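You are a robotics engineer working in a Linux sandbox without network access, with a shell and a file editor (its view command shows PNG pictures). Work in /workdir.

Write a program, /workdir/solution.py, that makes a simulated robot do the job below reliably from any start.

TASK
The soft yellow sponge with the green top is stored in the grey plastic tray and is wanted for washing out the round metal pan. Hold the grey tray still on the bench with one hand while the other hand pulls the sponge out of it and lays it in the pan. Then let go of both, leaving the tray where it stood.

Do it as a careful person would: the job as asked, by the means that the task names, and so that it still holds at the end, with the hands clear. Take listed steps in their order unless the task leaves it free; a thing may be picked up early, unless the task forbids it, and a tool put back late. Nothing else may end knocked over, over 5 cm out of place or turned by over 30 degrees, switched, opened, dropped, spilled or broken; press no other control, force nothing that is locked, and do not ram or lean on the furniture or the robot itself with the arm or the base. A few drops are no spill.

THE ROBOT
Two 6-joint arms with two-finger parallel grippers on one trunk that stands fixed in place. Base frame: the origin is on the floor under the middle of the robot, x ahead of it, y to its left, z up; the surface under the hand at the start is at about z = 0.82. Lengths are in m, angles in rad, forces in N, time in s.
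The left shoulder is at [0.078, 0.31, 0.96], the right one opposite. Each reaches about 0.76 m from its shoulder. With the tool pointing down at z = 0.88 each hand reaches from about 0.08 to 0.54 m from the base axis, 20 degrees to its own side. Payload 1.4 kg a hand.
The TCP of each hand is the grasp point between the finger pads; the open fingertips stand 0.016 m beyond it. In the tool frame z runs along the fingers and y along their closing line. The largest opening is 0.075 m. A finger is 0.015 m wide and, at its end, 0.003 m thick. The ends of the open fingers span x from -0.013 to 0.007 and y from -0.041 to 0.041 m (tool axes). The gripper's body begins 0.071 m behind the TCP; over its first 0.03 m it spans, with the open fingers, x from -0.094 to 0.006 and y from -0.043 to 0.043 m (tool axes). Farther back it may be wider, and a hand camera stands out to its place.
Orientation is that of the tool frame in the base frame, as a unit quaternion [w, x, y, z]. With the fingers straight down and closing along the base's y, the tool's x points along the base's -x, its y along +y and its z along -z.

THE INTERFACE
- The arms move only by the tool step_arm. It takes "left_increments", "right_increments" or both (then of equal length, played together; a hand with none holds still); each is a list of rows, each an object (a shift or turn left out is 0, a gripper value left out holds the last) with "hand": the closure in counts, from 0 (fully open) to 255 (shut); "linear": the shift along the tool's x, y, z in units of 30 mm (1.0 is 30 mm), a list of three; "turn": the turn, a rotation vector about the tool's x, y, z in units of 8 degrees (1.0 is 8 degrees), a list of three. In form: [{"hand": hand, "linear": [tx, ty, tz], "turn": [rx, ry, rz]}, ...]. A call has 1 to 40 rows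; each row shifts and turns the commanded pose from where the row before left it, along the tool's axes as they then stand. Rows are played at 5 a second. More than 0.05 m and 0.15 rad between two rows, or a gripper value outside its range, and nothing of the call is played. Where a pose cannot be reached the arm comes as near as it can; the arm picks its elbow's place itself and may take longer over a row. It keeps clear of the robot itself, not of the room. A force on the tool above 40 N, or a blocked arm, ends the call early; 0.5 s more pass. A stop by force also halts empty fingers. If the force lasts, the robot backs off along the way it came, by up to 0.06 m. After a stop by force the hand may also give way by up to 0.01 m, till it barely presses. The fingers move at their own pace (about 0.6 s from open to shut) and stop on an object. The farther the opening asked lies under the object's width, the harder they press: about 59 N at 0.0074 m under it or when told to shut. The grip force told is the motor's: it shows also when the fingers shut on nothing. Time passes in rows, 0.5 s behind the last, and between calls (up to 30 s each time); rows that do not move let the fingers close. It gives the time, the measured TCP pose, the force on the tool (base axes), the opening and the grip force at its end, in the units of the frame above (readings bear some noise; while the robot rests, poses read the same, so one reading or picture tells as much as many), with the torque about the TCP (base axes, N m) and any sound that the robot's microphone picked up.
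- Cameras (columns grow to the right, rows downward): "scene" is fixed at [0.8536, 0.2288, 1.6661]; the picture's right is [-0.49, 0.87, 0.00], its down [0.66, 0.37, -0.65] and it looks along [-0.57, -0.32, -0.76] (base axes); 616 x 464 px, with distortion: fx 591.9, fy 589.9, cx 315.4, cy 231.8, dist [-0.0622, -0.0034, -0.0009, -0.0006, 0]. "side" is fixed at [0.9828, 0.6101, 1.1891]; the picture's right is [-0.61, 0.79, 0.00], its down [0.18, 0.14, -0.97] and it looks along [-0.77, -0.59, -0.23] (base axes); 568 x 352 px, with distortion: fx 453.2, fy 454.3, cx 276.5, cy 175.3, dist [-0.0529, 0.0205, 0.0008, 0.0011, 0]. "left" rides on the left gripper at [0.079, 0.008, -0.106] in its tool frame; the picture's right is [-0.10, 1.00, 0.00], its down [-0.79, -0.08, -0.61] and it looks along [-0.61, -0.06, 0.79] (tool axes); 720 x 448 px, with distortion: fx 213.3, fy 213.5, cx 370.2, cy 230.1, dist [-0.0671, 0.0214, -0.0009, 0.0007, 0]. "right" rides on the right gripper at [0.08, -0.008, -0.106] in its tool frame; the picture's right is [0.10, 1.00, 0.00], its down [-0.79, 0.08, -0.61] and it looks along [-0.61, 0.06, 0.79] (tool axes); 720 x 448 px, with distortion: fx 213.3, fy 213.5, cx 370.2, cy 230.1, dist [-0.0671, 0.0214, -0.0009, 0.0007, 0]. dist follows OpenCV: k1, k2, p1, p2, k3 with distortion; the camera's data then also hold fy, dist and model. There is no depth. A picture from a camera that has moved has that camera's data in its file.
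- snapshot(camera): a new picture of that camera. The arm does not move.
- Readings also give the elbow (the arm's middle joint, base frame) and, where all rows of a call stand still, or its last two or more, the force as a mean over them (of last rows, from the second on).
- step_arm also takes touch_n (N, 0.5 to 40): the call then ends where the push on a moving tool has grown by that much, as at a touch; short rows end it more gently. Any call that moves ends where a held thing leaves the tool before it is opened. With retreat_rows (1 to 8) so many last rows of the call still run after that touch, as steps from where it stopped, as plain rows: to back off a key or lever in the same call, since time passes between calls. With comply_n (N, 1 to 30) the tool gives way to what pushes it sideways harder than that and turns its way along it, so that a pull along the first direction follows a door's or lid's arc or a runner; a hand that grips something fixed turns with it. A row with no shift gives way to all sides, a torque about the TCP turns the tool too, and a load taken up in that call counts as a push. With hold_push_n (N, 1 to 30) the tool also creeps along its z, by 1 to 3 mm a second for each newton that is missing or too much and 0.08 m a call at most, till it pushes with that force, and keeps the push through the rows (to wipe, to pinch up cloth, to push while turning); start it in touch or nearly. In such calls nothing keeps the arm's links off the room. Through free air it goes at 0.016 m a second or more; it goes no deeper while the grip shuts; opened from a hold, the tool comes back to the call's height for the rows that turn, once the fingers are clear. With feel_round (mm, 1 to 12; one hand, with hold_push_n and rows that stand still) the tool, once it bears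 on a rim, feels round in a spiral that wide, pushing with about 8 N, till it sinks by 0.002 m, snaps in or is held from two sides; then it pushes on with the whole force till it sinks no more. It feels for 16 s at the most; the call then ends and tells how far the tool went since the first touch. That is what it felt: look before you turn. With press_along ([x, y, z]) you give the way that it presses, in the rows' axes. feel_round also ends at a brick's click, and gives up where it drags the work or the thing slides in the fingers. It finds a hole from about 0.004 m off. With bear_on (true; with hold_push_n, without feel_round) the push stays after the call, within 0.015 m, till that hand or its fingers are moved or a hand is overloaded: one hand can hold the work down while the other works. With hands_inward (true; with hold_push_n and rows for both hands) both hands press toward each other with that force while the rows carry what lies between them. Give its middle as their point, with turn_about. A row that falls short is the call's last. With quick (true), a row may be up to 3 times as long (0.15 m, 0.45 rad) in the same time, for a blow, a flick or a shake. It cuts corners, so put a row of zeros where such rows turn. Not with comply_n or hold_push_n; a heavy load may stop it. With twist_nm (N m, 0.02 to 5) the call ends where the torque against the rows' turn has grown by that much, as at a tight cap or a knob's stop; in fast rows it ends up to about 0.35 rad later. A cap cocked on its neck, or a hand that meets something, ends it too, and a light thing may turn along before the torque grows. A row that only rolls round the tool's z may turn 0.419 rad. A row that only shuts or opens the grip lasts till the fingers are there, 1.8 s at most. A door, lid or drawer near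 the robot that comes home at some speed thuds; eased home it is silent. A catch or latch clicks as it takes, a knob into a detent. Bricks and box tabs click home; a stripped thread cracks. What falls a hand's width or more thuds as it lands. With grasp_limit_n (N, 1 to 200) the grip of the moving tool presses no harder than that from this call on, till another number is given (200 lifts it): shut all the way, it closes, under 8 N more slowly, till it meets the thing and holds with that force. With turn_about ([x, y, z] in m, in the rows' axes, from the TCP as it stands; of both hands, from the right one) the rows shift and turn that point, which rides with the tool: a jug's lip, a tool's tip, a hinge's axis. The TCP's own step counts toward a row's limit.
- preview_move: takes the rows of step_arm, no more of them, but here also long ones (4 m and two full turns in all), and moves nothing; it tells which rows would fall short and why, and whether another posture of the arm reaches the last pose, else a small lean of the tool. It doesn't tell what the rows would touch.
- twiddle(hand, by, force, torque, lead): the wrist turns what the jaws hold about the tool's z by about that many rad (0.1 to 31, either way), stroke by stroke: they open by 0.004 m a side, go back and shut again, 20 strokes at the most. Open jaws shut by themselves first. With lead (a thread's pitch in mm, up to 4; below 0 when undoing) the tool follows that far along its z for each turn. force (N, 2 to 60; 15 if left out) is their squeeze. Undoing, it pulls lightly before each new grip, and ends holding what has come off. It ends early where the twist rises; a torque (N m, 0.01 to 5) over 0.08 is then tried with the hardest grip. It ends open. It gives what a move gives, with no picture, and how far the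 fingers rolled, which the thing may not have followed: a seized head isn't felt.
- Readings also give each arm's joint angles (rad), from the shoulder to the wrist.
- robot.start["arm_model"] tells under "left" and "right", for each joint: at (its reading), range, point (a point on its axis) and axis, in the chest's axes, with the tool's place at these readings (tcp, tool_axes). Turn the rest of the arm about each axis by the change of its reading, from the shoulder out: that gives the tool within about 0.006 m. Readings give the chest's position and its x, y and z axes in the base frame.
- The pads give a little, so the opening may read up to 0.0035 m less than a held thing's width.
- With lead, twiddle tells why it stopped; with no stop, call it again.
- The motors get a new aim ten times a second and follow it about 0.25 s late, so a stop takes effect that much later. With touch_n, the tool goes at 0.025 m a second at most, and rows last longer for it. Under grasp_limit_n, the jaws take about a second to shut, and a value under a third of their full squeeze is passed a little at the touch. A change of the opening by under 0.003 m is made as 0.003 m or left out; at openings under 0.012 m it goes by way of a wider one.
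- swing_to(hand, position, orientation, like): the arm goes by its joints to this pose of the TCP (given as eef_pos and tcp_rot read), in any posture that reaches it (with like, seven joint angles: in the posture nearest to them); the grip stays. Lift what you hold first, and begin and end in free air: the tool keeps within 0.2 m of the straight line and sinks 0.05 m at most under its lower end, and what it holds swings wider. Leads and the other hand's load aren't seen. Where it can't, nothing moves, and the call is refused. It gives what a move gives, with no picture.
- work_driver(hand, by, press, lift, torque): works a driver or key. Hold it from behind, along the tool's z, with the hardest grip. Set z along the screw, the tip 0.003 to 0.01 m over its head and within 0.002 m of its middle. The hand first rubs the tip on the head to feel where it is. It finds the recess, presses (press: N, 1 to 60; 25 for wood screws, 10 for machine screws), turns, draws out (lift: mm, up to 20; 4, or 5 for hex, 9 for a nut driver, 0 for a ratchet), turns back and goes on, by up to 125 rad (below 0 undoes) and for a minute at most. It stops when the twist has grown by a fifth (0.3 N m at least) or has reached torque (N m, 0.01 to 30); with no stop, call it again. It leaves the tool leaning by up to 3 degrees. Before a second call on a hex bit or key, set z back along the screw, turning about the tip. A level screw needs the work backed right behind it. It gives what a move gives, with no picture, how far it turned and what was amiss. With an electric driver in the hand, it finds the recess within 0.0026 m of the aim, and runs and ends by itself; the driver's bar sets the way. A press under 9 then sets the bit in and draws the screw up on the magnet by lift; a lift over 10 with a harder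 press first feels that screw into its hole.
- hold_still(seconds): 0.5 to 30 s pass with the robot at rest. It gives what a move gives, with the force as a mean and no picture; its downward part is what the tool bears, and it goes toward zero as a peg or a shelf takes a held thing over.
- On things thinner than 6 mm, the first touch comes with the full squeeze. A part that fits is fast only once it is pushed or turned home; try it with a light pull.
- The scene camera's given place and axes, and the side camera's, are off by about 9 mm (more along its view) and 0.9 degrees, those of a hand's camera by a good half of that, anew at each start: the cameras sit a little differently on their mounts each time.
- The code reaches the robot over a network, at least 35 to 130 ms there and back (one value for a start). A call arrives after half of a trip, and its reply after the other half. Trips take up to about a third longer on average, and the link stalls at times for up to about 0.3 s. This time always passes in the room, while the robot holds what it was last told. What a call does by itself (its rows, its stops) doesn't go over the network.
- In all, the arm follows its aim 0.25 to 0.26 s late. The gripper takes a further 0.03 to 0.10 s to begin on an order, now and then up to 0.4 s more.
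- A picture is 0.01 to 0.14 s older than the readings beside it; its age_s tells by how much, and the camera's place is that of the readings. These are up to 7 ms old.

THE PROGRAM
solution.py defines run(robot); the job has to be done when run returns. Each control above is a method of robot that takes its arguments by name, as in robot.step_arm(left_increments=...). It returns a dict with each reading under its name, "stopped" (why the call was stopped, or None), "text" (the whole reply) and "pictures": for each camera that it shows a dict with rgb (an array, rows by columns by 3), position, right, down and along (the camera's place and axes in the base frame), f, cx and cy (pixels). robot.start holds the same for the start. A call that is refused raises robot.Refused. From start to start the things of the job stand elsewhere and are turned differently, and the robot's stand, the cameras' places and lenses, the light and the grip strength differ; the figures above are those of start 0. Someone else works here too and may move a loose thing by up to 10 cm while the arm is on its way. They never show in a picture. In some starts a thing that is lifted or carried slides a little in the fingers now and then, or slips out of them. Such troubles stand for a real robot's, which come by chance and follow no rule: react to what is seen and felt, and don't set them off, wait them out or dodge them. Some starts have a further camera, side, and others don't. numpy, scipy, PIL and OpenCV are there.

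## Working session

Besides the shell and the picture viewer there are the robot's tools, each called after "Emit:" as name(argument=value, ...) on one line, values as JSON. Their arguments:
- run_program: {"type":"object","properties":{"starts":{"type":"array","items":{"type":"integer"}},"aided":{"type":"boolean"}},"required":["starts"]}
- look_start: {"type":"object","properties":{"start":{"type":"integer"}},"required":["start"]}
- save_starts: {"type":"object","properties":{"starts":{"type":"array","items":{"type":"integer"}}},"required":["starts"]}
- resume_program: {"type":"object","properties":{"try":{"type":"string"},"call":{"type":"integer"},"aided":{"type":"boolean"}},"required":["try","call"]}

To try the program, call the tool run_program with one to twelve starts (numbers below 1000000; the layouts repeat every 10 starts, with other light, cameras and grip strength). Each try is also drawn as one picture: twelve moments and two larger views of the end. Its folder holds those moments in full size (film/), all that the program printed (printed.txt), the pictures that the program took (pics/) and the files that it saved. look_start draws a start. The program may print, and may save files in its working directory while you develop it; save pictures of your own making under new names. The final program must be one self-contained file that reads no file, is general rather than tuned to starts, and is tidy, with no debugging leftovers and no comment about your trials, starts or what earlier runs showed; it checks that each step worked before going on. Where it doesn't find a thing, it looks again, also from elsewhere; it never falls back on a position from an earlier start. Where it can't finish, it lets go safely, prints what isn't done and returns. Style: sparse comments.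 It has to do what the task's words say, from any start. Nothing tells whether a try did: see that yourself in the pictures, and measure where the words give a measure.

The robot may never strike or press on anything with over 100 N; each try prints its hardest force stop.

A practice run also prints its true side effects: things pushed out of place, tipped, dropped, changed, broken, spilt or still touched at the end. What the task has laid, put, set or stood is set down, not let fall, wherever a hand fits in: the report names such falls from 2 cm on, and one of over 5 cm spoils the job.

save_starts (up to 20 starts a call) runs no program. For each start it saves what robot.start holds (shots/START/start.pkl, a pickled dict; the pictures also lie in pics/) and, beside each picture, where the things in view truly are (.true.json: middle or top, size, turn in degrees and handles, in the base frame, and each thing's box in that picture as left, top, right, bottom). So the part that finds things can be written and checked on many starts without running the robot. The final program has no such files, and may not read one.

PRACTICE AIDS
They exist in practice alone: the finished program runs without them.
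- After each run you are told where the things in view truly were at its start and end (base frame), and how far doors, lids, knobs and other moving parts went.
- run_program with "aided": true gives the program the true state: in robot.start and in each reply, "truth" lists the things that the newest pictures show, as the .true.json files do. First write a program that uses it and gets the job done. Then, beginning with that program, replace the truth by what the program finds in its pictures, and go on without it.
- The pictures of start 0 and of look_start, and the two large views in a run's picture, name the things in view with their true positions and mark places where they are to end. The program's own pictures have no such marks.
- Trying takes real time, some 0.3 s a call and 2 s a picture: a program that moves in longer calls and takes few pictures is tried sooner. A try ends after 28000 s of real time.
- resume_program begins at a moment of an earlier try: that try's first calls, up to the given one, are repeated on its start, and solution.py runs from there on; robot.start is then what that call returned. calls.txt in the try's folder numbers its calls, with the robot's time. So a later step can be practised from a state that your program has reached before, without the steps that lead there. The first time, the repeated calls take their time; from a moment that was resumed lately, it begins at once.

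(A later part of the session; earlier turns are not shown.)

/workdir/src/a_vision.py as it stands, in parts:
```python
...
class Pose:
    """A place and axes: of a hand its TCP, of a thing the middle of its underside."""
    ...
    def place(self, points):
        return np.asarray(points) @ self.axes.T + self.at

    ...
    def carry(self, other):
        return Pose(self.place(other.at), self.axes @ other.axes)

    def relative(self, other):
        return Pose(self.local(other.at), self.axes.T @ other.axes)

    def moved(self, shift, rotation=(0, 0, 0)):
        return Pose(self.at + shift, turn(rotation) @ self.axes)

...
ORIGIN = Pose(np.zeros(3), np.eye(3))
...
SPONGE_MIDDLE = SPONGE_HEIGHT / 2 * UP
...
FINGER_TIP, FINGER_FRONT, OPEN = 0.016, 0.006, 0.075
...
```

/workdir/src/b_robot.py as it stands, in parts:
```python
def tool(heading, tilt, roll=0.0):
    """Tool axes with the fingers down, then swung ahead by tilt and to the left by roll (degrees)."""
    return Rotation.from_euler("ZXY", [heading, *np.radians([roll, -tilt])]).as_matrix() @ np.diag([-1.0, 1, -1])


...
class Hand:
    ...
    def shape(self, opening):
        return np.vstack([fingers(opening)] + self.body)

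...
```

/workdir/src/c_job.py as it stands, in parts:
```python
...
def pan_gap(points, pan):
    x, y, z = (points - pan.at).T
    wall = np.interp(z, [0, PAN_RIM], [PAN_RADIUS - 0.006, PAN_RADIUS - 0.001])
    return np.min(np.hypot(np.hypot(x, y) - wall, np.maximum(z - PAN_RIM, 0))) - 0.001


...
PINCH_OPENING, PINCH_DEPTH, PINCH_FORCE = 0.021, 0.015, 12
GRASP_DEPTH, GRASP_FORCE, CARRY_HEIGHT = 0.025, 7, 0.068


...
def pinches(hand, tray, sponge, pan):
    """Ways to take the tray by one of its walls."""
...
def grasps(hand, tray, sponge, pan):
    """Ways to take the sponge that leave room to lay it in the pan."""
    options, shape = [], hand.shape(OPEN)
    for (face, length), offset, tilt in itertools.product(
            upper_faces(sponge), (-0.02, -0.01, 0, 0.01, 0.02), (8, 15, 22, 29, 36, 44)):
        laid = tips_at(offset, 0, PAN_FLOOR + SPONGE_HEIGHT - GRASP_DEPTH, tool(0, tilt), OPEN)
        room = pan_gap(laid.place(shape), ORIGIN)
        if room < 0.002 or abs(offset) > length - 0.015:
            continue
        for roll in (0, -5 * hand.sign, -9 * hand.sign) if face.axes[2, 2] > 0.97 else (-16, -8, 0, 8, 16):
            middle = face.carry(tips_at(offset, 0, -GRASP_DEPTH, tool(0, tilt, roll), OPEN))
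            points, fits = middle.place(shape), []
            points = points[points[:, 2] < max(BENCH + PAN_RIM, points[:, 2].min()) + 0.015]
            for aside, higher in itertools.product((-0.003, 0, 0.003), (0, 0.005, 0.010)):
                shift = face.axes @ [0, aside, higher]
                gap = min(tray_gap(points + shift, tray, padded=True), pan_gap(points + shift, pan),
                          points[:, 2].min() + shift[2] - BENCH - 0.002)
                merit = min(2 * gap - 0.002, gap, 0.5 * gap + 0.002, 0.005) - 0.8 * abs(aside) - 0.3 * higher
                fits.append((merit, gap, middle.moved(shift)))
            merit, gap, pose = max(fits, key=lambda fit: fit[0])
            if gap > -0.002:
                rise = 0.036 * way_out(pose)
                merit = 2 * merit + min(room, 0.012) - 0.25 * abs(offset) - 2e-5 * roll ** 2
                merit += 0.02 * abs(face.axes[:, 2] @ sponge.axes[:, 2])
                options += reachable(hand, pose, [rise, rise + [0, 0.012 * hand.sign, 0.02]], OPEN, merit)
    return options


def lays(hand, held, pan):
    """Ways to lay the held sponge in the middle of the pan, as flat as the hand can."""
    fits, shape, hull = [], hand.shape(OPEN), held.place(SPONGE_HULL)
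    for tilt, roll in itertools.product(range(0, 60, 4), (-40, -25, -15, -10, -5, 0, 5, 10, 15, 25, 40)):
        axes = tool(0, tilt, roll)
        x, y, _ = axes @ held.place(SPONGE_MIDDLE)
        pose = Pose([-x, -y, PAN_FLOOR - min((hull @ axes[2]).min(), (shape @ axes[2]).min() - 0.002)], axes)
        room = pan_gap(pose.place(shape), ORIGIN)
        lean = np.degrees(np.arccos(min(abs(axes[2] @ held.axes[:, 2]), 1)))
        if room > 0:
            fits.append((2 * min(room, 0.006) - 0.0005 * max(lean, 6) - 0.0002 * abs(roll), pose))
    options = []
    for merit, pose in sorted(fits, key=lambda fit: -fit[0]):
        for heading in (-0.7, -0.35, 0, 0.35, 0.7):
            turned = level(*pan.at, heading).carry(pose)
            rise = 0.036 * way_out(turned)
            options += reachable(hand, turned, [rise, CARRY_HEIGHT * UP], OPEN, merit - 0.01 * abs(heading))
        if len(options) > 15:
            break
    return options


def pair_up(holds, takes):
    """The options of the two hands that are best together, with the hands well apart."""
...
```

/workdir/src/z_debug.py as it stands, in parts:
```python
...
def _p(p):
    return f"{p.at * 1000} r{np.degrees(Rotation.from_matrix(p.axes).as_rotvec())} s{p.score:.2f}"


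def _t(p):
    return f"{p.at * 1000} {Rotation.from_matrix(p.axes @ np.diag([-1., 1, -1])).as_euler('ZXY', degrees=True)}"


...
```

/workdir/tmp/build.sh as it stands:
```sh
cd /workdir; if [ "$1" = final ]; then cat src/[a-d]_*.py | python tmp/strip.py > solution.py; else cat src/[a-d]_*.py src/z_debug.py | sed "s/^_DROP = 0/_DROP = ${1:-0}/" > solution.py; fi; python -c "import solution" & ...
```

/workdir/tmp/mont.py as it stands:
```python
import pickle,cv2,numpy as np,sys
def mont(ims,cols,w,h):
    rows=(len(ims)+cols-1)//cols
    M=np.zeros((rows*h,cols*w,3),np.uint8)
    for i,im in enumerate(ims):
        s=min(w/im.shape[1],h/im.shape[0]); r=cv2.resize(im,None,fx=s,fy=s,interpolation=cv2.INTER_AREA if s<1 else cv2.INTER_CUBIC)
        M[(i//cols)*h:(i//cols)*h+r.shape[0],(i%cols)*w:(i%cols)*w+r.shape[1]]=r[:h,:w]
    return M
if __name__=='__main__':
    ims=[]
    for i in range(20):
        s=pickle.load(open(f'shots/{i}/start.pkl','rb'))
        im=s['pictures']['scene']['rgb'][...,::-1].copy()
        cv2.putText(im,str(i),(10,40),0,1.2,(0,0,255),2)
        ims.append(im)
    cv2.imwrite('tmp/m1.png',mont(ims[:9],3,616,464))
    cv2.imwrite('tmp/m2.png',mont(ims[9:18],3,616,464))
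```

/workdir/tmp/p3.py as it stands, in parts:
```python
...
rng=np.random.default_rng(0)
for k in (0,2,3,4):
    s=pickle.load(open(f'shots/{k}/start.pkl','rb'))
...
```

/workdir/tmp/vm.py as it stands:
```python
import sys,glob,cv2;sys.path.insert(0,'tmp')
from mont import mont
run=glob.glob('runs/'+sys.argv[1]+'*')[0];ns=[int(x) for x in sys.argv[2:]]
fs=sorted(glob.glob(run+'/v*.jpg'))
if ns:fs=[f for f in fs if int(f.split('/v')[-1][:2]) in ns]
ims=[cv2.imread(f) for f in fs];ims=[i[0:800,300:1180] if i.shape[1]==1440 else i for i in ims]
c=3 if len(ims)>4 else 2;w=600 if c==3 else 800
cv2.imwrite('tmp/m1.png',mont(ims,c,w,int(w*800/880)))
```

```bash
cd /workdir && python - <<'E'
s=open('src/c_job.py').read()
s=s.replace('''        room = pan_gap(laid.place(shape), ORIGIN)
''','''        room = max(pan_gap(laid.place(shape) + [ahead, 0, 0], ORIGIN) - abs(ahead) / 3 for ahead in OFF_CENTRE)
''')
s=s.replace('2e-5 * roll ** 2','1e-5 * roll ** 2')
s=s.replace('''GRASP_DEPTH, GRASP_FORCE, CARRY_HEIGHT = 0.025, 7, 0.068''','''GRASP_DEPTH, GRASP_FORCE, CARRY_HEIGHT = 0.025, 7, 0.068
OFF_CENTRE = (-0.006, 0, 0.006)''')
s=s.replace('''    for tilt, roll in itertools.product(range(0, 60, 4), (-40, -25, -15, -10, -5, 0, 5, 10, 15, 25, 40)):
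        axes = tool(0, tilt, roll)
        x, y, _ = axes @ held.place(SPONGE_MIDDLE)
        pose = Pose([-x, -y,''','''    for tilt, roll, ahead in itertools.product(range(0, 60, 4), (-40, -25, -15, -10, -5, 0, 5, 10, 15, 25, 40), OFF_CENTRE):
        axes = tool(0, tilt, roll)
        x, y, _ = axes @ held.place(SPONGE_MIDDLE)
        pose = Pose([ahead - x, -y,''')
s=s.replace('''            fits.append((2 * min(room, 0.006) - 0.0005 * max(lean, 6) - 0.0002 * abs(roll), pose))''','''            merit = 2 * min(room, 0.006) - abs(ahead) / 2 - 0.0005 * max(lean, 6) - 0.0001 * lean - 0.0002 * abs(roll)
            fits.append((merit, pose))''')
open('src/c_job.py','w').write(s)
E
cat >> tmp/p3.py <<'E'
    gap,hold,take=pair_up(pinches(L,tray,sp,pan),grasps(R,tray,sp,pan))
    held=take.pose.relative(sp)
    for dp in ([0,0],[.1,0],[-.07,0],[0,-.1],[.07,-.07]):
        p2=pan.moved([*dp,0]);t=time.time()
        try:
            g,_,lay=pair_up([hold],lays(R,held,p2));print('   lay',dp,'%.1fs'%(time.time()-t),'%.1f'%(g*1e3),_t(p2.relative(lay.pose)),_p(p2.relative(lay.pose.carry(held))),'%.1f'%(1e3*pan_gap(lay.pose.place(R.shape(OPEN)),p2)))
        except Setback as e:print('   lay',dp,e)
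E
sed -i 's/for k in (0,2,3,4)/for k in (0,1,2,3,4,9)/; s/for d in (\[2,9,8\].*/for d in ():/' tmp/p3.py; python tmp/p3.py; sh tmp/build.sh 1
```

```text
0 4.2s 16.3 [-47.5  53.5  38.9] [ -0.   0. -56.] [10.   0.  31.2] [ -0.   9. -22.]
   lay [0, 0] 0.1s 25.0 [ 9.5  1.  38.1] [ -0.   5. -24.] [ 0.6 -1.2  6.7] r[-4.  -2.  -0.2] s0.00 16.2
   lay [0.1, 0] 0.1s 25.0 [ 9.5  1.  38.1] [ -0.   5. -24.] [ 0.6 -1.2  6.7] r[-4.  -2.  -0.2] s0.00 16.2
   lay [-0.07, 0] 0.1s 25.0 [ 9.5  1.  38.1] [ -0.   5. -24.] [ 0.6 -1.2  6.7] r[-4.  -2.  -0.2] s0.00 16.2
   lay [0, -0.1] 0.1s 25.0 [ 9.5  1.  38.1] [ -0.   5. -24.] [ 0.6 -1.2  6.7] r[-4.  -2.  -0.2] s0.00 16.2
   lay [0.07, -0.07] 0.1s 25.0 [ 9.5  1.  38.1] [ -0.   5. -24.] [ 0.6 -1.2  6.7] r[-4.  -2.  -0.2] s0.00 16.2
1 3.7s 16.3 [-47.5  53.5  38.9] [ -0.   0. -56.] [10.   0.  31.2] [ -0.   9. -22.]
   lay [0, 0] 0.1s 25.0 [ 9.5  1.  38.1] [ -0.   5. -24.] [ 0.6 -1.2  6.7] r[-4.  -2.  -0.2] s0.00 16.2
   lay [0.1, 0] 0.1s 25.0 [ 9.5  1.  38.1] [ -0.   5. -24.] [ 0.6 -1.2  6.7] r[-4.  -2.  -0.2] s0.00 16.2
   lay [-0.07, 0] 0.1s 25.0 [ 9.5  1.  38.1] [ -0.   5. -24.] [ 0.6 -1.2  6.7] r[-4.  -2.  -0.2] s0.00 16.2
   lay [0, -0.1] 0.1s 25.0 [ 9.5  1.  38.1] [ -0.   5. -24.] [ 0.6 -1.2  6.7] r[-4.  -2.  -0.2] s0.00 16.2
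   lay [0.07, -0.07] 0.1s 25.0 [ 9.5  1.  38.1] [ -0.   5. -24.] [ 0.6 -1.2  6.7] r[-4.  -2.  -0.2] s0.00 16.2
2 5.7s 19.4 [-47.5  53.5  38.9] [ -0.   0. -56.] [10.   0.  31.1] [ -0.   9. -15.]
   lay [0, 0] 0.1s 25.0 [ 9.7  1.  37.2] [ -0.   5. -16.] [ 0.3 -1.2  6. ] r[-4.  -1.  -0.1] s0.00 11.9
   lay [0.1, 0] 0.1s 25.0 [ 9.7  1.  37.2] [ -0.   5. -16.] [ 0.3 -1.2  6. ] r[-4.  -1.  -0.1] s0.00 11.9
   lay [-0.07, 0] 0.1s 25.0 [ 9.7  1.  37.2] [ -0.   5. -16.] [ 0.3 -1.2  6. ] r[-4.  -1.  -0.1] s0.00 11.9
   lay [0, -0.1] 0.1s 25.0 [ 9.7  1.  37.2] [ -0.   5. -16.] [ 0.3 -1.2  6. ] r[-4.  -1.  -0.1] s0.00 11.9
   lay [0.07, -0.07] 0.1s 25.0 [ 9.7  1.  37.2] [ -0.   5. -16.] [ 0.3 -1.2  6. ] r[-4.  -1.  -0.1] s0.00 11.9
3 3.2s 14.4 [-73.5  27.5  38.9] [-90.   0. -56.] [20.  0. 36.] [  0.   9. -29.]
   lay [0, 0] 0.1s 25.0 [20.3  1.4 41.5] [ -0.   5. -28.] [-0.3 -1.2  6. ] r[-4.   1.   0.1] s0.00 12.8
   lay [0.1, 0] 0.1s 25.0 [20.3  1.4 41.5] [ -0.   5. -28.] [-0.3 -1.2  6. ] r[-4.   1.   0.1] s0.00 12.8
   lay [-0.07, 0] 0.1s 25.0 [20.3  1.4 41.5] [ -0.   5. -28.] [-0.3 -1.2  6. ] r[-4.   1.   0.1] s0.00 12.8
   lay [0, -0.1] 0.1s 25.0 [20.3  1.4 41.5] [ -0.   5. -28.] [-0.3 -1.2  6. ] r[-4.   1.   0.1] s0.00 12.8
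   lay [0.07, -0.07] 0.1s 25.0 [20.3  1.4 41.5] [ -0.   5. -28.] [-0.3 -1.2  6. ] r[-4.   1.   0.1] s0.00 12.8
4 5.8s 25.0 [-73.5  27.5  38.9] [-90.   0. -56.] [10.   0.  30.8] [ 0.  9. -8.]
   lay [0, 0] 0.1s 25.0 [10.  1. 36.] [ 0.  5. -8.] [ 0.  -1.2  5.3] r[-4.  0. -0.] s0.00 7.6
   lay [0.1, 0] 0.6s 25.0 [ 6.8  0.8 46.6] [ -0.   5. -20.] [ 3.4 -1.2 14.4] r[ -4.  -11.9  -1.5] s0.00 19.4
   lay [-0.07, 0] 0.1s 25.0 [10.  1. 36.] [ 0.  5. -8.] [ 0.  -1.2  5.3] r[-4.  0. -0.] s0.00 7.6
   lay [0, -0.1] 0.1s 25.0 [10.  1. 36.] [ 0.  5. -8.] [ 0.  -1.2  5.3] r[-4.  0. -0.] s0.00 7.6
   lay [0.07, -0.07] 0.2s 25.0 [ 9.   0.9 39.5] [ -0.   5. -12.] [ 1.1 -1.2  8.1] r[-4.  -4.  -0.5] s0.00 11.7
9 4.3s 16.3 [-47.5  53.5  38.9] [ -0.   0. -56.] [10.   0.  31.2] [ -0.   9. -22.]
   lay [0, 0] 0.1s 25.0 [ 9.5  1.  38.1] [ -0.   5. -24.] [ 0.6 -1.2  6.7] r[-4.  -2.  -0.2] s0.00 16.2
   lay [0.1, 0] 0.1s 25.0 [ 9.5  1.  38.1] [ -0.   5. -24.] [ 0.6 -1.2  6.7] r[-4.  -2.  -0.2] s0.00 16.2
   lay [-0.07, 0] 0.1s 25.0 [ 9.5  1.  38.1] [ -0.   5. -24.] [ 0.6 -1.2  6.7] r[-4.  -2.  -0.2] s0.00 16.2
   lay [0, -0.1] 0.1s 25.0 [ 9.5  1.  38.1] [ -0.   5. -24.] [ 0.6 -1.2  6.7] r[-4.  -2.  -0.2] s0.00 16.2
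   lay [0.07, -0.07] 0.1s 25.0 [ 9.5  1.  38.1] [ -0.   5. -24.] [ 0.6 -1.2  6.7] r[-4.  -2.  -0.2] s0.00 16.2
1297 solution.py
```

Emit:
run_program(starts=[0,1,2,3,4,6], aided=true)

```text
start 0: the program ran to its end; ended at 96 s after 61 calls; force stops 0; side effects: sponge tipped; picture: runs/012_start0/film.png
truly, at the start (base frame, m): parts tray middle [0.392, 0.12, 0.84], turned 0.0 degrees; sponge middle [0.393, 0.12, 0.84]; soil pan middle [0.418, -0.186, 0.845], turned -18.0 degrees; battery cell middle [0.552, -0.22, 0.852], turned -70.0 degrees; circuit board middle [0.592, -0.1, 0.828], turned -89.0 degrees; red servo horn middle [0.593, 0.346, 0.863], turned to 50.0 degrees (shut -80.0, open 80.0); servo middle [0.59, 0.36, 0.838], turned -96.0 degrees; circuit board middle [0.592, 0.0, 0.828], turned -90.0 degrees; battery cell middle [0.552, -0.4, 0.852], turned -70.0 degrees; blue servo horn middle [0.587, 0.265, 0.863], turned to -40.0 degrees (shut -80.0, open 80.0); servo middle [0.59, 0.28, 0.838], turned -86.0 degrees; board programmer flash key middle [0.692, -0.125, 0.865], slid to -0.0 (shut 0.0, open 0.003); circuit board middle [0.592, 0.1, 0.828], turned -92.0 degrees; cell tester contact arm middle [0.724, -0.25, 0.935], turned to 110.0 degrees (shut 0.0, open 110.0)
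truly, at the end (base frame, m): parts tray middle [0.392, 0.121, 0.84], turned -1.0 degrees; sponge middle [0.414, -0.188, 0.84]; soil pan middle [0.418, -0.186, 0.845], turned -18.0 degrees; battery cell middle [0.552, -0.22, 0.852], turned -70.0 degrees; circuit board middle [0.592, -0.1, 0.828], turned -89.0 degrees; blue servo horn middle [0.587, 0.265, 0.863], turned to -40.0 degrees (shut -80.0, open 80.0); battery cell middle [0.552, -0.4, 0.852], turned -70.0 degrees; servo middle [0.59, 0.28, 0.838], turned -86.0 degrees; board programmer flash key middle [0.692, -0.125, 0.865], slid to -0.0 (shut 0.0, open 0.003); circuit board middle [0.592, 0.0, 0.828], turned -90.0 degrees; circuit board middle [0.592, 0.1, 0.828], turned -92.0 degrees; cell tester contact arm middle [0.724, -0.25, 0.935], turned to 110.0 degrees (shut 0.0, open 110.0); red servo horn middle [0.593, 0.346, 0.863], turned to 50.0 degrees (shut -80.0, open 80.0); servo middle [0.59, 0.36, 0.838], turned -96.0 degrees; cell tester test key middle [0.702, -0.33, 0.867], slid to -0.0 (shut 0.0, open 0.003); board programmer firmware dial middle [0.742, -0.106, 0.872], turned to 0.0 degrees (shut 0.0, open 120.0)
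truly, parts that move: red servo horn turns from -80 (shut) to 80 (open) degrees: 50 at the start, 50 to 50 on the way, 50 at the end; blue servo horn turns from -80 (shut) to 80 (open) degrees: -40 at the start, -40 to -40 on the way, -40 at the end; board programmer flash key slides from 0 (shut) to 3 (open) mm: -0 at the start, -0 to -0 on the way, -0 at the end; cell tester contact arm turns from 0 (shut) to 110 (open) degrees: 110 at the start, 110 to 110 on the way, 110 at the end; board programmer safety lid turns from 0 (shut) to 100 (open) degrees: -0 at the start, -0 to -0 on the way, -0 at the end; board programmer firmware dial turns from 0 (shut) to 120 (open) degrees: 0 at the start, 0 to 0 on the way, 0 at the end; servo tester dial turns from 0 (shut) to 120 (open) degrees: 0 at the start, 0 to 0 on the way, 0 at the end; cell tester test key slides from 0 (shut) to 3 (open) mm: -0 at the start, -0 to -0 on the way, -0 at the end
Setback: the right hand was stopped: practice drop at y 0.081.
The sponge lies in the pan.

start 1: the program ran to its end; ended at 100 s after 62 calls; force stops 0; side effects: sponge tipped; picture: runs/012_start1/film.png
truly, at the start (base frame, m): parts tray middle [0.452, 0.07, 0.84], turned 0.0 degrees; sponge middle [0.453, 0.07, 0.84]; soil pan middle [0.432, -0.317, 0.845], turned 1.0 degrees; battery cell middle [0.612, -0.27, 0.852], turned -70.0 degrees; circuit board middle [0.592, -0.15, 0.828], turned -89.0 degrees; red servo horn middle [0.593, 0.296, 0.863], turned to 50.0 degrees (shut -80.0, open 80.0); servo middle [0.59, 0.31, 0.838], turned -96.0 degrees; blue servo horn middle [0.587, 0.215, 0.863], turned to -40.0 degrees (shut -80.0, open 80.0); circuit board middle [0.592, -0.05,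 0.828], turned -90.0 degrees; servo middle [0.59, 0.23, 0.838], turned -86.0 degrees; battery cell middle [0.612, -0.45, 0.852], turned -70.0 degrees; board programmer flash key middle [0.692, -0.175, 0.865], slid to -0.0 (shut 0.0, open 0.003); cell tester contact arm middle [0.724, -0.3, 0.935], turned to 110.0 degrees (shut 0.0, open 110.0); circuit board middle [0.592, 0.05, 0.828], turned -92.0 degrees; cell tester test key middle [0.702, -0.38, 0.867], slid to -0.0 (shut 0.0, open 0.003); gear motor middle [0.62, 0.674, 0.839], turned -82.0 degrees
truly, at the end (base frame, m): parts tray middle [0.451, 0.069, 0.84], turned 0.0 degrees; sponge middle [0.429, -0.322, 0.84]; soil pan middle [0.432, -0.317, 0.845], turned 1.0 degrees; battery cell middle [0.612, -0.27, 0.852], turned -70.0 degrees; battery cell middle [0.612, -0.45, 0.852], turned -70.0 degrees; blue servo horn middle [0.587, 0.215, 0.863], turned to -40.0 degrees (shut -80.0, open 80.0); circuit board middle [0.592, 0.05, 0.828], turned -92.0 degrees; circuit board middle [0.592, -0.15, 0.828], turned -89.0 degrees; cell tester test key middle [0.702, -0.38, 0.867], slid to -0.0 (shut 0.0, open 0.003); cell tester contact arm middle [0.724, -0.3, 0.935], turned to 110.0 degrees (shut 0.0, open 110.0); servo middle [0.59, 0.23, 0.838], turned -86.0 degrees; circuit board middle [0.592, -0.05, 0.828], turned -90.0 degrees; board programmer flash key middle [0.692, -0.175, 0.865], slid to -0.0 (shut 0.0, open 0.003); red servo horn middle [0.593, 0.296, 0.863], turned to 50.0 degrees (shut -80.0, open 80.0); servo middle [0.59, 0.31, 0.838], turned -96.0 degrees; servo tester dial middle [0.7, 0.14, 0.882], turned to 0.0 degrees (shut 0.0, open 120.0)
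truly, parts that move: red servo horn turns from -80 (shut) to 80 (open) degrees: 50 at the start, 50 to 50 on the way, 50 at the end; blue servo horn turns from -80 (shut) to 80 (open) degrees: -40 at the start, -40 to -40 on the way, -40 at the end; board programmer flash key slides from 0 (shut) to 3 (open) mm: -0 at the start, -0 to -0 on the way, -0 at the end; cell tester contact arm turns from 0 (shut) to 110 (open) degrees: 110 at the start, 110 to 110 on the way, 110 at the end; cell tester test key slides from 0 (shut) to 3 (open) mm: -0 at the start, -0 to -0 on the way, -0 at the end; board programmer safety lid turns from 0 (shut) to 100 (open) degrees: -0 at the start, -0 to -0 on the way, -0 at the end; servo tester dial turns from 0 (shut) to 120 (open) degrees: 0 at the start, 0 to 0 on the way, 0 at the end; board programmer firmware dial turns from 0 (shut) to 120 (open) degrees: 0 at the start, 0 to 0 on the way, 0 at the end
Setback: the right hand was stopped: practice drop at y -0.233.
Not done: the tray does not stand where it stood.
The sponge lies in the pan.

start 2: the program ran to its end; ended at 107 s after 67 calls; force stops 0; side effects: sponge tipped; picture: runs/012_start2/film.png
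truly, at the start (base frame, m): parts tray middle [0.397, 0.07, 0.84], turned 0.0 degrees; sponge middle [0.398, 0.07, 0.84]; soil pan middle [0.4, -0.136, 0.845], turned 137.0 degrees; battery cell middle [0.557, -0.27, 0.852], turned -70.0 degrees; circuit board middle [0.592, -0.15, 0.828], turned -89.0 degrees; circuit board middle [0.592, -0.05, 0.828], turned -90.0 degrees; red servo horn middle [0.593, 0.296, 0.863], turned to 50.0 degrees (shut -80.0, open 80.0); servo middle [0.59, 0.31, 0.838], turned -96.0 degrees; circuit board middle [0.592, 0.05, 0.828], turned -92.0 degrees; board programmer flash key middle [0.692, -0.175, 0.865], slid to -0.0 (shut 0.0, open 0.003); blue servo horn middle [0.587, 0.215, 0.863], turned to -40.0 degrees (shut -80.0, open 80.0); servo middle [0.59, 0.23, 0.838], turned -86.0 degrees; battery cell middle [0.557, -0.45, 0.852], turned -70.0 degrees; board programmer safety lid middle [0.713, -0.052, 0.876], turned to -0.0 degrees (shut 0.0, open 100.0); gear motor middle [0.62, 0.674, 0.839], turned -82.0 degrees
truly, at the end (base frame, m): parts tray middle [0.395, 0.069, 0.84], turned 0.0 degrees; sponge middle [0.398, -0.14, 0.84]; soil pan middle [0.4, -0.136, 0.845], turned 137.0 degrees; battery cell middle [0.557, -0.27, 0.852], turned -70.0 degrees; circuit board middle [0.592, -0.15, 0.828], turned -89.0 degrees; circuit board middle [0.592, -0.05, 0.828], turned -90.0 degrees; circuit board middle [0.592, 0.05, 0.828], turned -92.0 degrees; board programmer flash key middle [0.692, -0.175, 0.865], slid to -0.0 (shut 0.0, open 0.003); blue servo horn middle [0.587, 0.215, 0.863], turned to -40.0 degrees (shut -80.0, open 80.0); servo middle [0.59, 0.23, 0.838], turned -86.0 degrees; board programmer safety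 lid middle [0.713, -0.052, 0.876], turned to -0.0 degrees (shut 0.0, open 100.0); board programmer firmware dial middle [0.742, -0.156, 0.872], turned to 0.0 degrees (shut 0.0, open 120.0); red servo horn middle [0.593, 0.296, 0.863], turned to 50.0 degrees (shut -80.0, open 80.0); cell tester contact arm middle [0.724, -0.3, 0.935], turned to 110.0 degrees (shut 0.0, open 110.0); servo middle [0.59, 0.31, 0.838], turned -96.0 degrees; battery cell middle [0.557, -0.45, 0.852], turned -70.0 degrees
truly, parts that move: red servo horn turns from -80 (shut) to 80 (open) degrees: 50 at the start, 50 to 50 on the way, 50 at the end; board programmer flash key slides from 0 (shut) to 3 (open) mm: -0 at the start, -0 to -0 on the way, -0 at the end; blue servo horn turns from -80 (shut) to 80 (open) degrees: -40 at the start, -40 to -40 on the way, -40 at the end; board programmer safety lid turns from 0 (shut) to 100 (open) degrees: -0 at the start, -0 to -0 on the way, -0 at the end; servo tester dial turns from 0 (shut) to 120 (open) degrees: 0 at the start, 0 to 0 on the way, 0 at the end; board programmer firmware dial turns from 0 (shut) to 120 (open) degrees: 0 at the start, 0 to 0 on the way, 0 at the end; cell tester contact arm turns from 0 (shut) to 110 (open) degrees: 110 at the start, 110 to 110 on the way, 110 at the end
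Setback: the right hand was stopped: practice drop at y 0.038.
The sponge lies in the pan.

start 3: the program ran to its end; ended at 107 s after 71 calls; force stops 0; side effects: sponge tipped; picture: runs/012_start3/film.png
truly, at the start (base frame, m): parts tray middle [0.43, 0.103, 0.84], turned 0.0 degrees; sponge middle [0.431, 0.103, 0.84]; soil pan middle [0.401, -0.177, 0.845], turned 103.0 degrees; battery cell middle [0.59, -0.237, 0.852], turned -70.0 degrees; circuit board middle [0.592, -0.15, 0.828], turned -89.0 degrees; circuit board middle [0.592, -0.05, 0.828], turned -90.0 degrees; red servo horn middle [0.593, 0.296, 0.863], turned to 50.0 degrees (shut -80.0, open 80.0); servo middle [0.59, 0.31, 0.838], turned -96.0 degrees; blue servo horn middle [0.587, 0.215, 0.863], turned to -40.0 degrees (shut -80.0, open 80.0); circuit board middle [0.592, 0.05, 0.828], turned -92.0 degrees; servo middle [0.59, 0.23, 0.838], turned -86.0 degrees; battery cell middle [0.59, -0.417, 0.852], turned -70.0 degrees; board programmer flash key middle [0.692, -0.175, 0.865], slid to -0.0 (shut 0.0, open 0.003); gear motor middle [0.62, 0.674, 0.839], turned -82.0 degrees
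truly, at the end (base frame, m): parts tray middle [0.431, 0.104, 0.84], turned 0.0 degrees; sponge middle [0.4, -0.179, 0.84]; soil pan middle [0.401, -0.177, 0.845], turned 103.0 degrees; battery cell middle [0.59, -0.237, 0.852], turned -70.0 degrees; circuit board middle [0.592, -0.15, 0.828], turned -89.0 degrees; blue servo horn middle [0.587, 0.215, 0.863], turned to -40.0 degrees (shut -80.0, open 80.0); servo middle [0.59, 0.23, 0.838], turned -86.0 degrees; red servo horn middle [0.593, 0.296, 0.863], turned to 50.0 degrees (shut -80.0, open 80.0); circuit board middle [0.592, -0.05, 0.828], turned -90.0 degrees; servo middle [0.59, 0.31, 0.838], turned -96.0 degrees; circuit board middle [0.592, 0.05, 0.828], turned -92.0 degrees; board programmer flash key middle [0.692, -0.175, 0.865], slid to -0.0 (shut 0.0, open 0.003); battery cell middle [0.59, -0.417, 0.852], turned -70.0 degrees; servo tester dial middle [0.7, 0.14, 0.882], turned to 0.0 degrees (shut 0.0, open 120.0); cell tester contact arm middle [0.724, -0.3, 0.935], turned to 110.0 degrees (shut 0.0, open 110.0); board programmer safety lid middle [0.713, -0.052, 0.876], turned to -0.0 degrees (shut 0.0, open 100.0)
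truly, parts that move: red servo horn turns from -80 (shut) to 80 (open) degrees: 50 at the start, 50 to 50 on the way, 50 at the end; blue servo horn turns from -80 (shut) to 80 (open) degrees: -40 at the start, -40 to -40 on the way, -40 at the end; board programmer flash key slides from 0 (shut) to 3 (open) mm: -0 at the start, -0 to -0 on the way, -0 at the end; board programmer safety lid turns from 0 (shut) to 100 (open) degrees: -0 at the start, -0 to -0 on the way, -0 at the end; servo tester dial turns from 0 (shut) to 120 (open) degrees: 0 at the start, 0 to 0 on the way, 0 at the end; board programmer firmware dial turns from 0 (shut) to 120 (open) degrees: 0 at the start, 0 to 0 on the way, 0 at the end; cell tester contact arm turns from 0 (shut) to 110 (open) degrees: 110 at the start, 110 to 110 on the way, 110 at the end
Setback: the right hand was stopped: practice drop at y -0.109.
The sponge lies in the pan.

start 4: the program ran to its end; ended at 93 s after 58 calls; force stops 0; side effects: none; picture: runs/012_start4/film.png
truly, at the start (base frame, m): parts tray middle [0.384, 0.02, 0.84], turned 0.0 degrees; sponge middle [0.384, 0.02, 0.84]; soil pan middle [0.442, -0.183, 0.845], turned -119.0 degrees; battery cell middle [0.544, -0.32, 0.852], turned -70.0 degrees; circuit board middle [0.592, -0.2, 0.828], turned -89.0 degrees; circuit board middle [0.592, -0.1, 0.828], turned -90.0 degrees; battery cell middle [0.544, -0.5, 0.852], turned -70.0 degrees; red servo horn middle [0.593, 0.246, 0.863], turned to 50.0 degrees (shut -80.0, open 80.0); servo middle [0.59, 0.26, 0.838], turned -96.0 degrees; board programmer flash key middle [0.692, -0.225, 0.865], slid to -0.0 (shut 0.0, open 0.003); first gear motor shaft middle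 [0.626, 0.575, 0.839], turned to -0.0 degrees (shut 0.0, open 360.0); circuit board middle [0.592, 0.0, 0.828], turned -92.0 degrees; blue servo horn middle [0.587, 0.165, 0.863], turned to -40.0 degrees (shut -80.0, open 80.0); gear motor middle [0.62, 0.624, 0.839], turned -82.0 degrees; servo middle [0.59, 0.18, 0.838], turned -86.0 degrees; cell tester contact arm middle [0.724, -0.35, 0.935], turned to 110.0 degrees (shut 0.0, open 110.0)
truly, at the end (base frame, m): parts tray middle [0.383, 0.02, 0.84], turned 0.0 degrees; sponge middle [0.441, -0.182, 0.84]; soil pan middle [0.442, -0.183, 0.845], turned -119.0 degrees; circuit board middle [0.592, -0.2, 0.828], turned -89.0 degrees; battery cell middle [0.544, -0.32, 0.852], turned -70.0 degrees; circuit board middle [0.592, -0.1, 0.828], turned -90.0 degrees; board programmer flash key middle [0.692, -0.225, 0.865], slid to -0.0 (shut 0.0, open 0.003); circuit board middle [0.592, 0.0, 0.828], turned -92.0 degrees; board programmer safety lid middle [0.713, -0.102, 0.876], turned to -0.0 degrees (shut 0.0, open 100.0); board programmer firmware dial middle [0.742, -0.206, 0.872], turned to 0.0 degrees (shut 0.0, open 120.0); cell tester contact arm middle [0.724, -0.35, 0.935], turned to 110.0 degrees (shut 0.0, open 110.0); blue servo horn middle [0.587, 0.165, 0.863], turned to -40.0 degrees (shut -80.0, open 80.0); servo middle [0.59, 0.18, 0.838], turned -86.0 degrees; battery cell middle [0.544, -0.5, 0.852], turned -70.0 degrees; cell tester test key middle [0.702, -0.43, 0.867], slid to -0.0 (shut 0.0, open 0.003); red servo horn middle [0.593, 0.246, 0.863], turned to 50.0 degrees (shut -80.0, open 80.0)
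truly, parts that move: red servo horn turns from -80 (shut) to 80 (open) degrees: 50 at the start, 50 to 50 on the way, 50 at the end; board programmer flash key slides from 0 (shut) to 3 (open) mm: -0 at the start, -0 to -0 on the way, -0 at the end; first gear motor shaft turns from 0 (shut) to 360 (open) degrees: -0 at the start, -0 to -0 on the way, -0 at the end; blue servo horn turns from -80 (shut) to 80 (open) degrees: -40 at the start, -40 to -40 on the way, -40 at the end; cell tester contact arm turns from 0 (shut) to 110 (open) degrees: 110 at the start, 110 to 110 on the way, 110 at the end; board programmer safety lid turns from 0 (shut) to 100 (open) degrees: -0 at the start, -0 to -0 on the way, -0 at the end; board programmer firmware dial turns from 0 (shut) to 120 (open) degrees: 0 at the start, 0 to 0 on the way, 0 at the end; servo tester dial turns from 0 (shut) to 120 (open) degrees: 0 at the start, 0 to 0 on the way, 0 at the end
Setback: the right hand was stopped: practice drop at y -0.117.
The sponge lies in the pan.

start 6: the program ran to its end; ended at 96 s after 63 calls; force stops 0; side effects: sponge tipped; picture: runs/012_start6/film.png
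truly, at the start (base frame, m): parts tray middle [0.431, 0.07, 0.84], turned 0.0 degrees; sponge middle [0.432, 0.07, 0.84]; soil pan middle [0.436, -0.21, 0.845], turned 39.0 degrees; battery cell middle [0.591, -0.27, 0.852], turned -70.0 degrees; red servo horn middle [0.643, 0.296, 0.863], turned to 50.0 degrees (shut -80.0, open 80.0); circuit board middle [0.642, -0.15, 0.828], turned -89.0 degrees; servo middle [0.64, 0.31, 0.838], turned -96.0 degrees; circuit board middle [0.642, -0.05, 0.828], turned -90.0 degrees; blue servo horn middle [0.637, 0.215, 0.863], turned to -40.0 degrees (shut -80.0, open 80.0); servo middle [0.64, 0.23, 0.838], turned -86.0 degrees; battery cell middle [0.591, -0.45, 0.852], turned -70.0 degrees
truly, at the end (base frame, m): parts tray middle [0.431, 0.069, 0.84], turned 0.0 degrees; sponge middle [0.434, -0.209, 0.84]; soil pan middle [0.436, -0.21, 0.845], turned 39.0 degrees; battery cell middle [0.591, -0.27, 0.852], turned -70.0 degrees; circuit board middle [0.642, -0.15, 0.828], turned -89.0 degrees; blue servo horn middle [0.637, 0.215, 0.863], turned to -40.0 degrees (shut -80.0, open 80.0); circuit board middle [0.642, -0.05, 0.828], turned -90.0 degrees; servo middle [0.64, 0.23, 0.838], turned -86.0 degrees; battery cell middle [0.591, -0.45, 0.852], turned -70.0 degrees; circuit board middle [0.642, 0.05, 0.828], turned -92.0 degrees; board programmer flash key middle [0.742, -0.175, 0.865], slid to -0.0 (shut 0.0, open 0.003); red servo horn middle [0.643, 0.296, 0.863], turned to 50.0 degrees (shut -80.0, open 80.0); servo middle [0.64, 0.31, 0.838], turned -96.0 degrees; cell tester contact arm middle [0.774, -0.3, 0.935], turned to 110.0 degrees (shut 0.0, open 110.0); board programmer firmware dial middle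 [0.792, -0.156, 0.872], turned to 0.0 degrees (shut 0.0, open 120.0); cell tester test key middle [0.752, -0.38, 0.867], slid to -0.0 (shut 0.0, open 0.003)
truly, parts that move: red servo horn turns from -80 (shut) to 80 (open) degrees: 50 at the start, 50 to 50 on the way, 50 at the end; blue servo horn turns from -80 (shut) to 80 (open) degrees: -40 at the start, -40 to -40 on the way, -40 at the end; board programmer safety lid turns from 0 (shut) to 100 (open) degrees: -0 at the start, -0 to -0 on the way, -0 at the end; board programmer flash key slides from 0 (shut) to 3 (open) mm: -0 at the start, -0 to -0 on the way, -0 at the end; servo tester dial turns from 0 (shut) to 120 (open) degrees: 0 at the start, 0 to 0 on the way, 0 at the end; board programmer firmware dial turns from 0 (shut) to 120 (open) degrees: 0 at the start, 0 to 0 on the way, 0 at the end; cell tester contact arm turns from 0 (shut) to 110 (open) degrees: 110 at the start, 110 to 110 on the way, 110 at the end; cell tester test key slides from 0 (shut) to 3 (open) mm: -0 at the start, -0 to -0 on the way, -0 at the end
Setback: the right hand was stopped: practice drop at y -0.004.
The sponge lies in the pan.
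```

```bash
cd /workdir && for s in 0 1 3; do echo "== $s"; sed -n '/setback/,$p' runs/012_start$s/notes.txt | cut -c1-170; done; python tmp/vm.py 012_start0 13 14 17 20 21 25 28 30 31
```

```text
== 0
setback the right hand was stopped: practice drop at y 0.081
12 pan [ 436.8 -186.   814.1] r[ 1.1 -1.9 -0. ] s0.91
13 tray [395.  117.5 820. ] r[-0.5  1.   1.6] s0.89 | sp [0. 0.] -0.0
14 sponge [404.6 -15.9 851.4] r[-179.8    4.7    1.7] s0.88 mid [404.2 -15.8 834.9]
plan 25.0 [-47.4  53.8  37.9] [  0.2   0.1 -56. ] [   2.4 -135.9   23.4] [ -4.2   0.1 -13.9] [ 7.2 -0.5 36. ]
15 pan [ 433.6 -191.8  819.5] r[-0.1 -1.5 -0. ] s0.87
16 tray [399.1 115.9 817.9] r[-0.7  1.1  1. ] s0.88 | sp [0. 0.] 0.0
17 sponge [403.8 -16.7 849.8] r[179.7  -5.5   4.2] s0.73 mid [404.5 -16.8 833.3]
18 pan [ 431.9 -184.8  817.5] r[ 0.9 -1.2  0. ] s0.92
19 tray [394.7 122.4 817.8] r[-0.2  0.7  1.6] s0.85 | sp [0. 0.] 0.0
20 sponge [403.5 -17.8 852.6] r[-179.9    5.    -3.9] s0.92 mid [404.2 -17.8 836.1]
at right [ 0.5  0.4 -0.3] [ 0.1  0.4 -0. ] F [ 0.8 -0.8  1.5] w 74.6 0.0
   TRUTH sponge [393. -16. 836.]   0.852
at right [-0.2 -0.2 -1.8] [ 0.1  0.4 -0.2] F [ 1.1 -1.2  1.7] w 54.8 4.9
21 sponge [404.2 -18.2 851.9] r[-179.8    5.    -0.8] s0.79 mid [404.3 -18.2 835.4] [-0.6 -0.1  9.1] [-179.8   -0.   163.4] [ 0.5 -0.4  8.3] [-179.9   -0.1  165.4] 0.0548
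   TRUTH sponge [397. -24. 892.]   0.908
at right [-0.8  0.7 -0.5] [0.1 0.4 0.1] F [ 0.4  1.6 -1.4] w 54.8 4.1
plan 25.0 [-47.4  53.9  37.8] [  0.2   0.1 -56. ] [  26.  -309.2   27.4] [ -1.2   0.  -16. ] [ 7.2  0.  36. ]
   TRUTH sponge [ 408. -102.  908.]   0.925
22 sponge [ 424.1 -109.9  923.2] r[-180.    -0.     1.3] s0.79 mid [ 423.8 -109.9  906.7] [-0.5 -0.3  8.5] [-179.9    0.1  163. ] [-0.6 -0.1  9.1] [-179.8   -0.   163.4] 
23 pan [ 432.  -191.1  825.7] r[ 0.5 -0.7 -0. ] s0.95
plan 25.0 [-47.4  53.9  37.8] [  0.2   0.1 -56. ] [  24.8 -312.2   28.3] [ -1.2   0.  -16. ] [ 7.2  0.  36. ]
   TRUTH sponge [ 412. -180.  917.]   0.935
24 sponge [ 428.9 -192.6  924.9] r[-179.2   -0.7    2.1] s0.80 mid [ 428.5 -192.3  908.4] [ 0.1 -0.   8.9] [-179.5    0.7  162.9] [-0.5 -0.3  8.5] [-179.9    0.1  163. ] 
25 pan [ 432.7 -201.9  814. ] r[-1.9 -0.8 -0. ] s0.97
plan 25.0 [-47.4  53.9  37.8] [  0.2   0.1 -56. ] [  25.6 -319.2   28.4] [ -1.2   0.  -16. ] [ 7.2  0.  36. ]
   TRUTH sponge [ 416. -186.  904.]   0.92
   TRUTH sponge [ 415. -188.  844.]   0.861
at right [-0.6 -0.3 -0. ] [-0.2  0.3 -0. ] F [ 0.3 -0.3  1.8] w 54.8 4.1
   TRUTH sponge [ 414. -188.  840.]   0.856
26 pan [ 432.3 -198.9  820.3] r[-0.7 -1.1  0. ] s0.96
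27 sponge [ 427.9 -199.9  856.1] r[-179.5   -0.4    1.1] s0.86 mid [ 427.7 -199.7  839.7]
   TRUTH parts tray [392. 122. 840.] -1.0 0 
28 pan [ 430.5 -198.6  820.3] r[-0.1 -0.6  0. ] s0.98
29 sponge [ 424.2 -200.4  858.2] r[-179.6    0.4   -2.7] s0.89 mid [ 424.7 -200.3  841.7]
30 tray [400.7 123.2 821.1] r[ 1.  -1.2  1.4] s0.84 | sp [0. 0.] 0.0
== 1
setback the right hand was stopped: practice drop at y -0.233
12 pan [ 433.1 -323.1  822.2] r[-0.1 -0.7  0. ] s1.00
13 tray [469.1  65.8 819.7] r[-1.   0.9 -3.1] s0.87 | sp [0. 0.] 0.0
14 sponge [ 451.2 -157.8  847.9] r[173.2 -22.2   0.7] s0.75 mid [ 451.1 -159.3  831.5]
plan 25.0 [-74.   27.2  38.3] [-90.   -0.2 -56. ] [   1.3 -220.4   23.3] [-12.1  -0.3 -30.1] [ 7.  -1.6 36. ]
15 pan [ 431.2 -322.8  818.9] r[-0.5  0.   0. ] s0.99
16 tray [479.9  77.4 814. ] r[-0.6 -0.9 -4. ] s0.68 | sp [0. 0.] 0.0
17 sponge [ 449.3 -158.7  850.3] r[176.7 -21.2   0.7] s0.76 mid [ 449.4 -159.3  833.8]
18 pan [ 431.2 -323.8  819.4] r[-0.1 -0.   0. ] s0.96
19 tray [484.1  64.3 825.4] r[ 1.3  0.7 -2.3] s0.68 | sp [0. 0.] -0.0
20 sponge [ 448.3 -161.2  852.1] r[-178.2   19.5    2.6] s0.91 mid [ 447.8 -161.   835.6]
at right [-1.1 -1.3  0.5] [-0.4  0.  -0.1] F [ 0.4 -0.7  2.9] w 75.0 0.1
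at right [-1.3 -0.7 -1.9] [-0.6 -0.1 -0.2] F [-0.2 -0.1  1.7] w 50.8 5.1
21 sponge [ 449.8 -162.   852.5] r[179.1 -18.1  -3.4] s0.79 mid [ 449.2 -161.9  836.1] [-2.6  0.4  7.1] [-178.9   -5.2  150.3] [-0.8  1.5  4.2] [-179.9   -4.6  150.9] 0.0
   TRUTH sponge [ 447. -166.  893.]   0.91
at right [-1.5  0.4  0.6] [-0.3  0.1  0. ] F [-0.5  0.4 -1.7] w 50.8 4.4
plan 25.0 [-73.9  27.1  38.3] [-90.   -0.2 -56. ] [ -14.  -386.3   33.1] [  2.4   0.  -28. ] [ 7.2  0.  36. ]
   TRUTH sponge [ 436. -239.  910.]   0.929
22 sponge [ 444.5 -243.5  926.2] r[174.4   1.3  -1.2] s0.76 mid [ 444.3 -245.1  909.7] [-2.8  0.9  5.7] [-179.1   -5.8  151.1] [-2.6  0.4  7.1] [-178.9   -5.2  150.3] 0.0
23 pan [ 431.6 -320.7  822.7] r[1.2 0.3 0. ] s1.00
plan 25.0 [-73.9  27.1  38.3] [-90.   -0.2 -56. ] [ -13.4 -385.5   34.2] [  2.4   0.  -28. ] [ 7.2  0.  36. ]
   TRUTH sponge [ 422. -317.  915.]   0.934
24 sponge [ 430.6 -319.8  927.7] r[173.7   1.9  -1. ] s0.79 mid [ 430.5 -321.6  911.3] [-2.4  0.9  6. ] [-178.9   -6.2  151.2] [-2.8  0.9  5.7] [-179.1   -5.8  151.1] 0.0
25 pan [ 435.8 -322.9  817.9] r[-0.6  0.5  0. ] s0.98
plan 25.0 [-73.9  27.1  38.3] [-90.   -0.2 -56. ] [  -8.5 -384.4   34. ] [  2.4   0.  -28. ] [ 7.2  0.  36. ]
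   TRUTH sponge [ 428. -319.  904.]   0.923
   TRUTH sponge [ 428. -318.  907.]   0.926
   TRUTH sponge [ 428. -319.  904.]   0.924
   TRUTH sponge [ 429. -318.  846.]   0.865
at right [ 0.8 -0.1  0. ] [ 0.1 -0.2 -0. ] F [ 0.  -0.9  1.9] w 50.8 4.7
   TRUTH sponge [ 429. -322.  840.]   0.856
26 pan [ 436.5 -320.   820.4] r[0.1 0.2 0. ] s0.89
27 sponge [ 435.6 -324.7  856.3] r[-179.     0.6    1.7] s0.78 mid [ 435.3 -324.4  839.8]
28 pan [ 437.7 -320.7  820.5] r[-0.4 -1.2  0. ] s1.00
29 sponge [ 433.2 -324.5  856.3] r[-178.6    0.3    1.2] s0.88 mid [ 432.9 -324.1  839.8]
30 tray [461.   96.  833.9] r[-2.7  0.1 -2. ] s0.77 | sp [0. 0.] -0.0
== 3
setback the right hand was stopped: practice drop at y -0.109
14 pan [ 404.1 -177.9  818.1] r[ 0.4 -0.7  0. ] s1.00
15 tray [427.2 105.4 817.9] r[-1.   2.2  1. ] s0.91 | sp [0. 0.] 0.0
16 sponge [413.6 -15.  849.4] r[  -5.1 -178.6    2.1] s0.75 mid [413.2 -15.4 832.9]
plan 25.0 [-47.   54.   38.4] [  0.   -0.4 -55.8] [ -24.6 -117.    26.4] [ -4.1  -1.4 -13.7] [ 7.2  0.5 36. ]
17 pan [ 402.7 -177.3  822.4] r[ 0.6  1.  -0. ] s1.00
18 tray [430.3 104.5 815.8] r[-0.2  1.5  1.5] s0.93 | sp [0. 0.] -0.0
19 sponge [419.6 -18.  850.8] r[  6.8 176.2  -6.2] s0.78 mid [420.6 -19.2 834.3]
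20 pan [ 407.1 -180.8  823.1] r[-0.2 -1.1  0. ] s1.00
21 tray [435.8 101.6 816.6] r[0.3 1.  0.7] s0.79 | sp [0. 0.] -0.0
22 sponge [419.1 -19.7 853.9] r[  4.7 177.2   0.3] s0.91 mid [419.9 -19.6 837.4]
at right [ 0.9 -0.2  1. ] [-0.1 -0.5 -0.4] F [ 0.4 -1.1  1.2] w 75.0 0.1
at right [ 1.3 -0.6  0.9] [-0.2 -0.6 -0.5] F [-0.8 -0.4  1.9] w 53.1 4.6
23 sponge [420.1 -19.1 852. ] r[  4.  178.9   0.8] s0.72 mid [420.4 -19.  835.5] [-0.4 -1.2  0.2] [  1.    0.4 162.6] [-0.9 -0.2  2.1] [  0.4   0.1 164.5] 0.0531 4.6
   TRUTH sponge [417. -27. 886.]   0.903
at right [-0.3 -0.9 -2.5] [-0.4  0.1 -0.4] F [ 0.5  1.2 -1.6] w 49.9 4.5
   TRUTH sponge [419. -26. 902.]   0.919
plan 25.0 [-46.9  54.   38.4] [  0.   -0.4 -55.8] [ -33.2 -283.    37.1] [ -0.8   0.  -16. ] [ 7.2  0.  36. ]
   TRUTH sponge [411. -96. 906.]   0.923
24 sponge [ 419.  -100.   920.5] r[   0.2 -178.3    0.3] s0.68 mid [ 418.5 -100.1  904. ] [-0.  -1.  -2.8] [  0.3  -0.4 162.3] [-0.4 -1.2  0.2] [  1.    0.4 162.6] 0.0499
25 pan [ 406.2 -179.2  824.4] r[ 0.5 -0.9  0. ] s0.92
plan 25.0 [-46.9  53.9  38.4] [  0.   -0.4 -55.8] [ -35.2 -282.9   40.4] [ -0.8   0.  -16. ] [ 7.2  0.  36. ]
   TRUTH sponge [ 398. -179.  920.]   0.937
26 sponge [ 404.3 -181.6  929.8] r[   0.7 -177.7    0. ] s0.79 mid [ 403.7 -181.6  913.3] [-1.  -1.4 -1.8] [  0.6  -0.  162. ] [-0.  -1.  -2.8] [  0.3  -0.4 162.3] 0.0499
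27 pan [ 404.3 -181.4  815.8] r[-1.1 -0.3 -0. ] s1.00
plan 25.0 [-46.8  54.   38.4] [  0.2  -0.3 -55.8] [ -35.3 -282.3   39.3] [ -0.8   0.  -16. ] [ 7.2  0.  36. ]
   TRUTH sponge [ 397. -179.  900.]   0.917
   TRUTH sponge [ 400. -176.  907.]   0.924
   TRUTH sponge [ 399. -179.  906.]   0.923
   TRUTH sponge [ 393. -179.  902.]   0.92
   TRUTH sponge [ 400. -178.  843.]   0.86
at right [ 2.2 -0.6 -1.7] [ 0.1 -0.4 -0.3] F [-0.8 -0.8  1.5] w 49.9 4.4
   TRUTH sponge [ 400. -179.  840.]   0.856
28 pan [ 404.3 -180.   820.6] r[-0.2 -0.1 -0. ] s0.94
29 sponge [ 405.  -180.9  856.1] r[  -0.5 -179.5   -1.9] s0.90 mid [ 404.9 -180.5  839.6]
30 pan [ 403.9 -179.   820.7] r[-0.3 -0.7 -0. ] s1.00
31 sponge [ 401.5 -179.8  857.5] r[  1.2 179.2   3. ] s0.94 mid [ 401.7 -179.3  841. ]
32 tray [439.2 103.5 821.4] r[-0.4 -1.3  1.2] s0.78 | sp [0. 0.] -0.0
```

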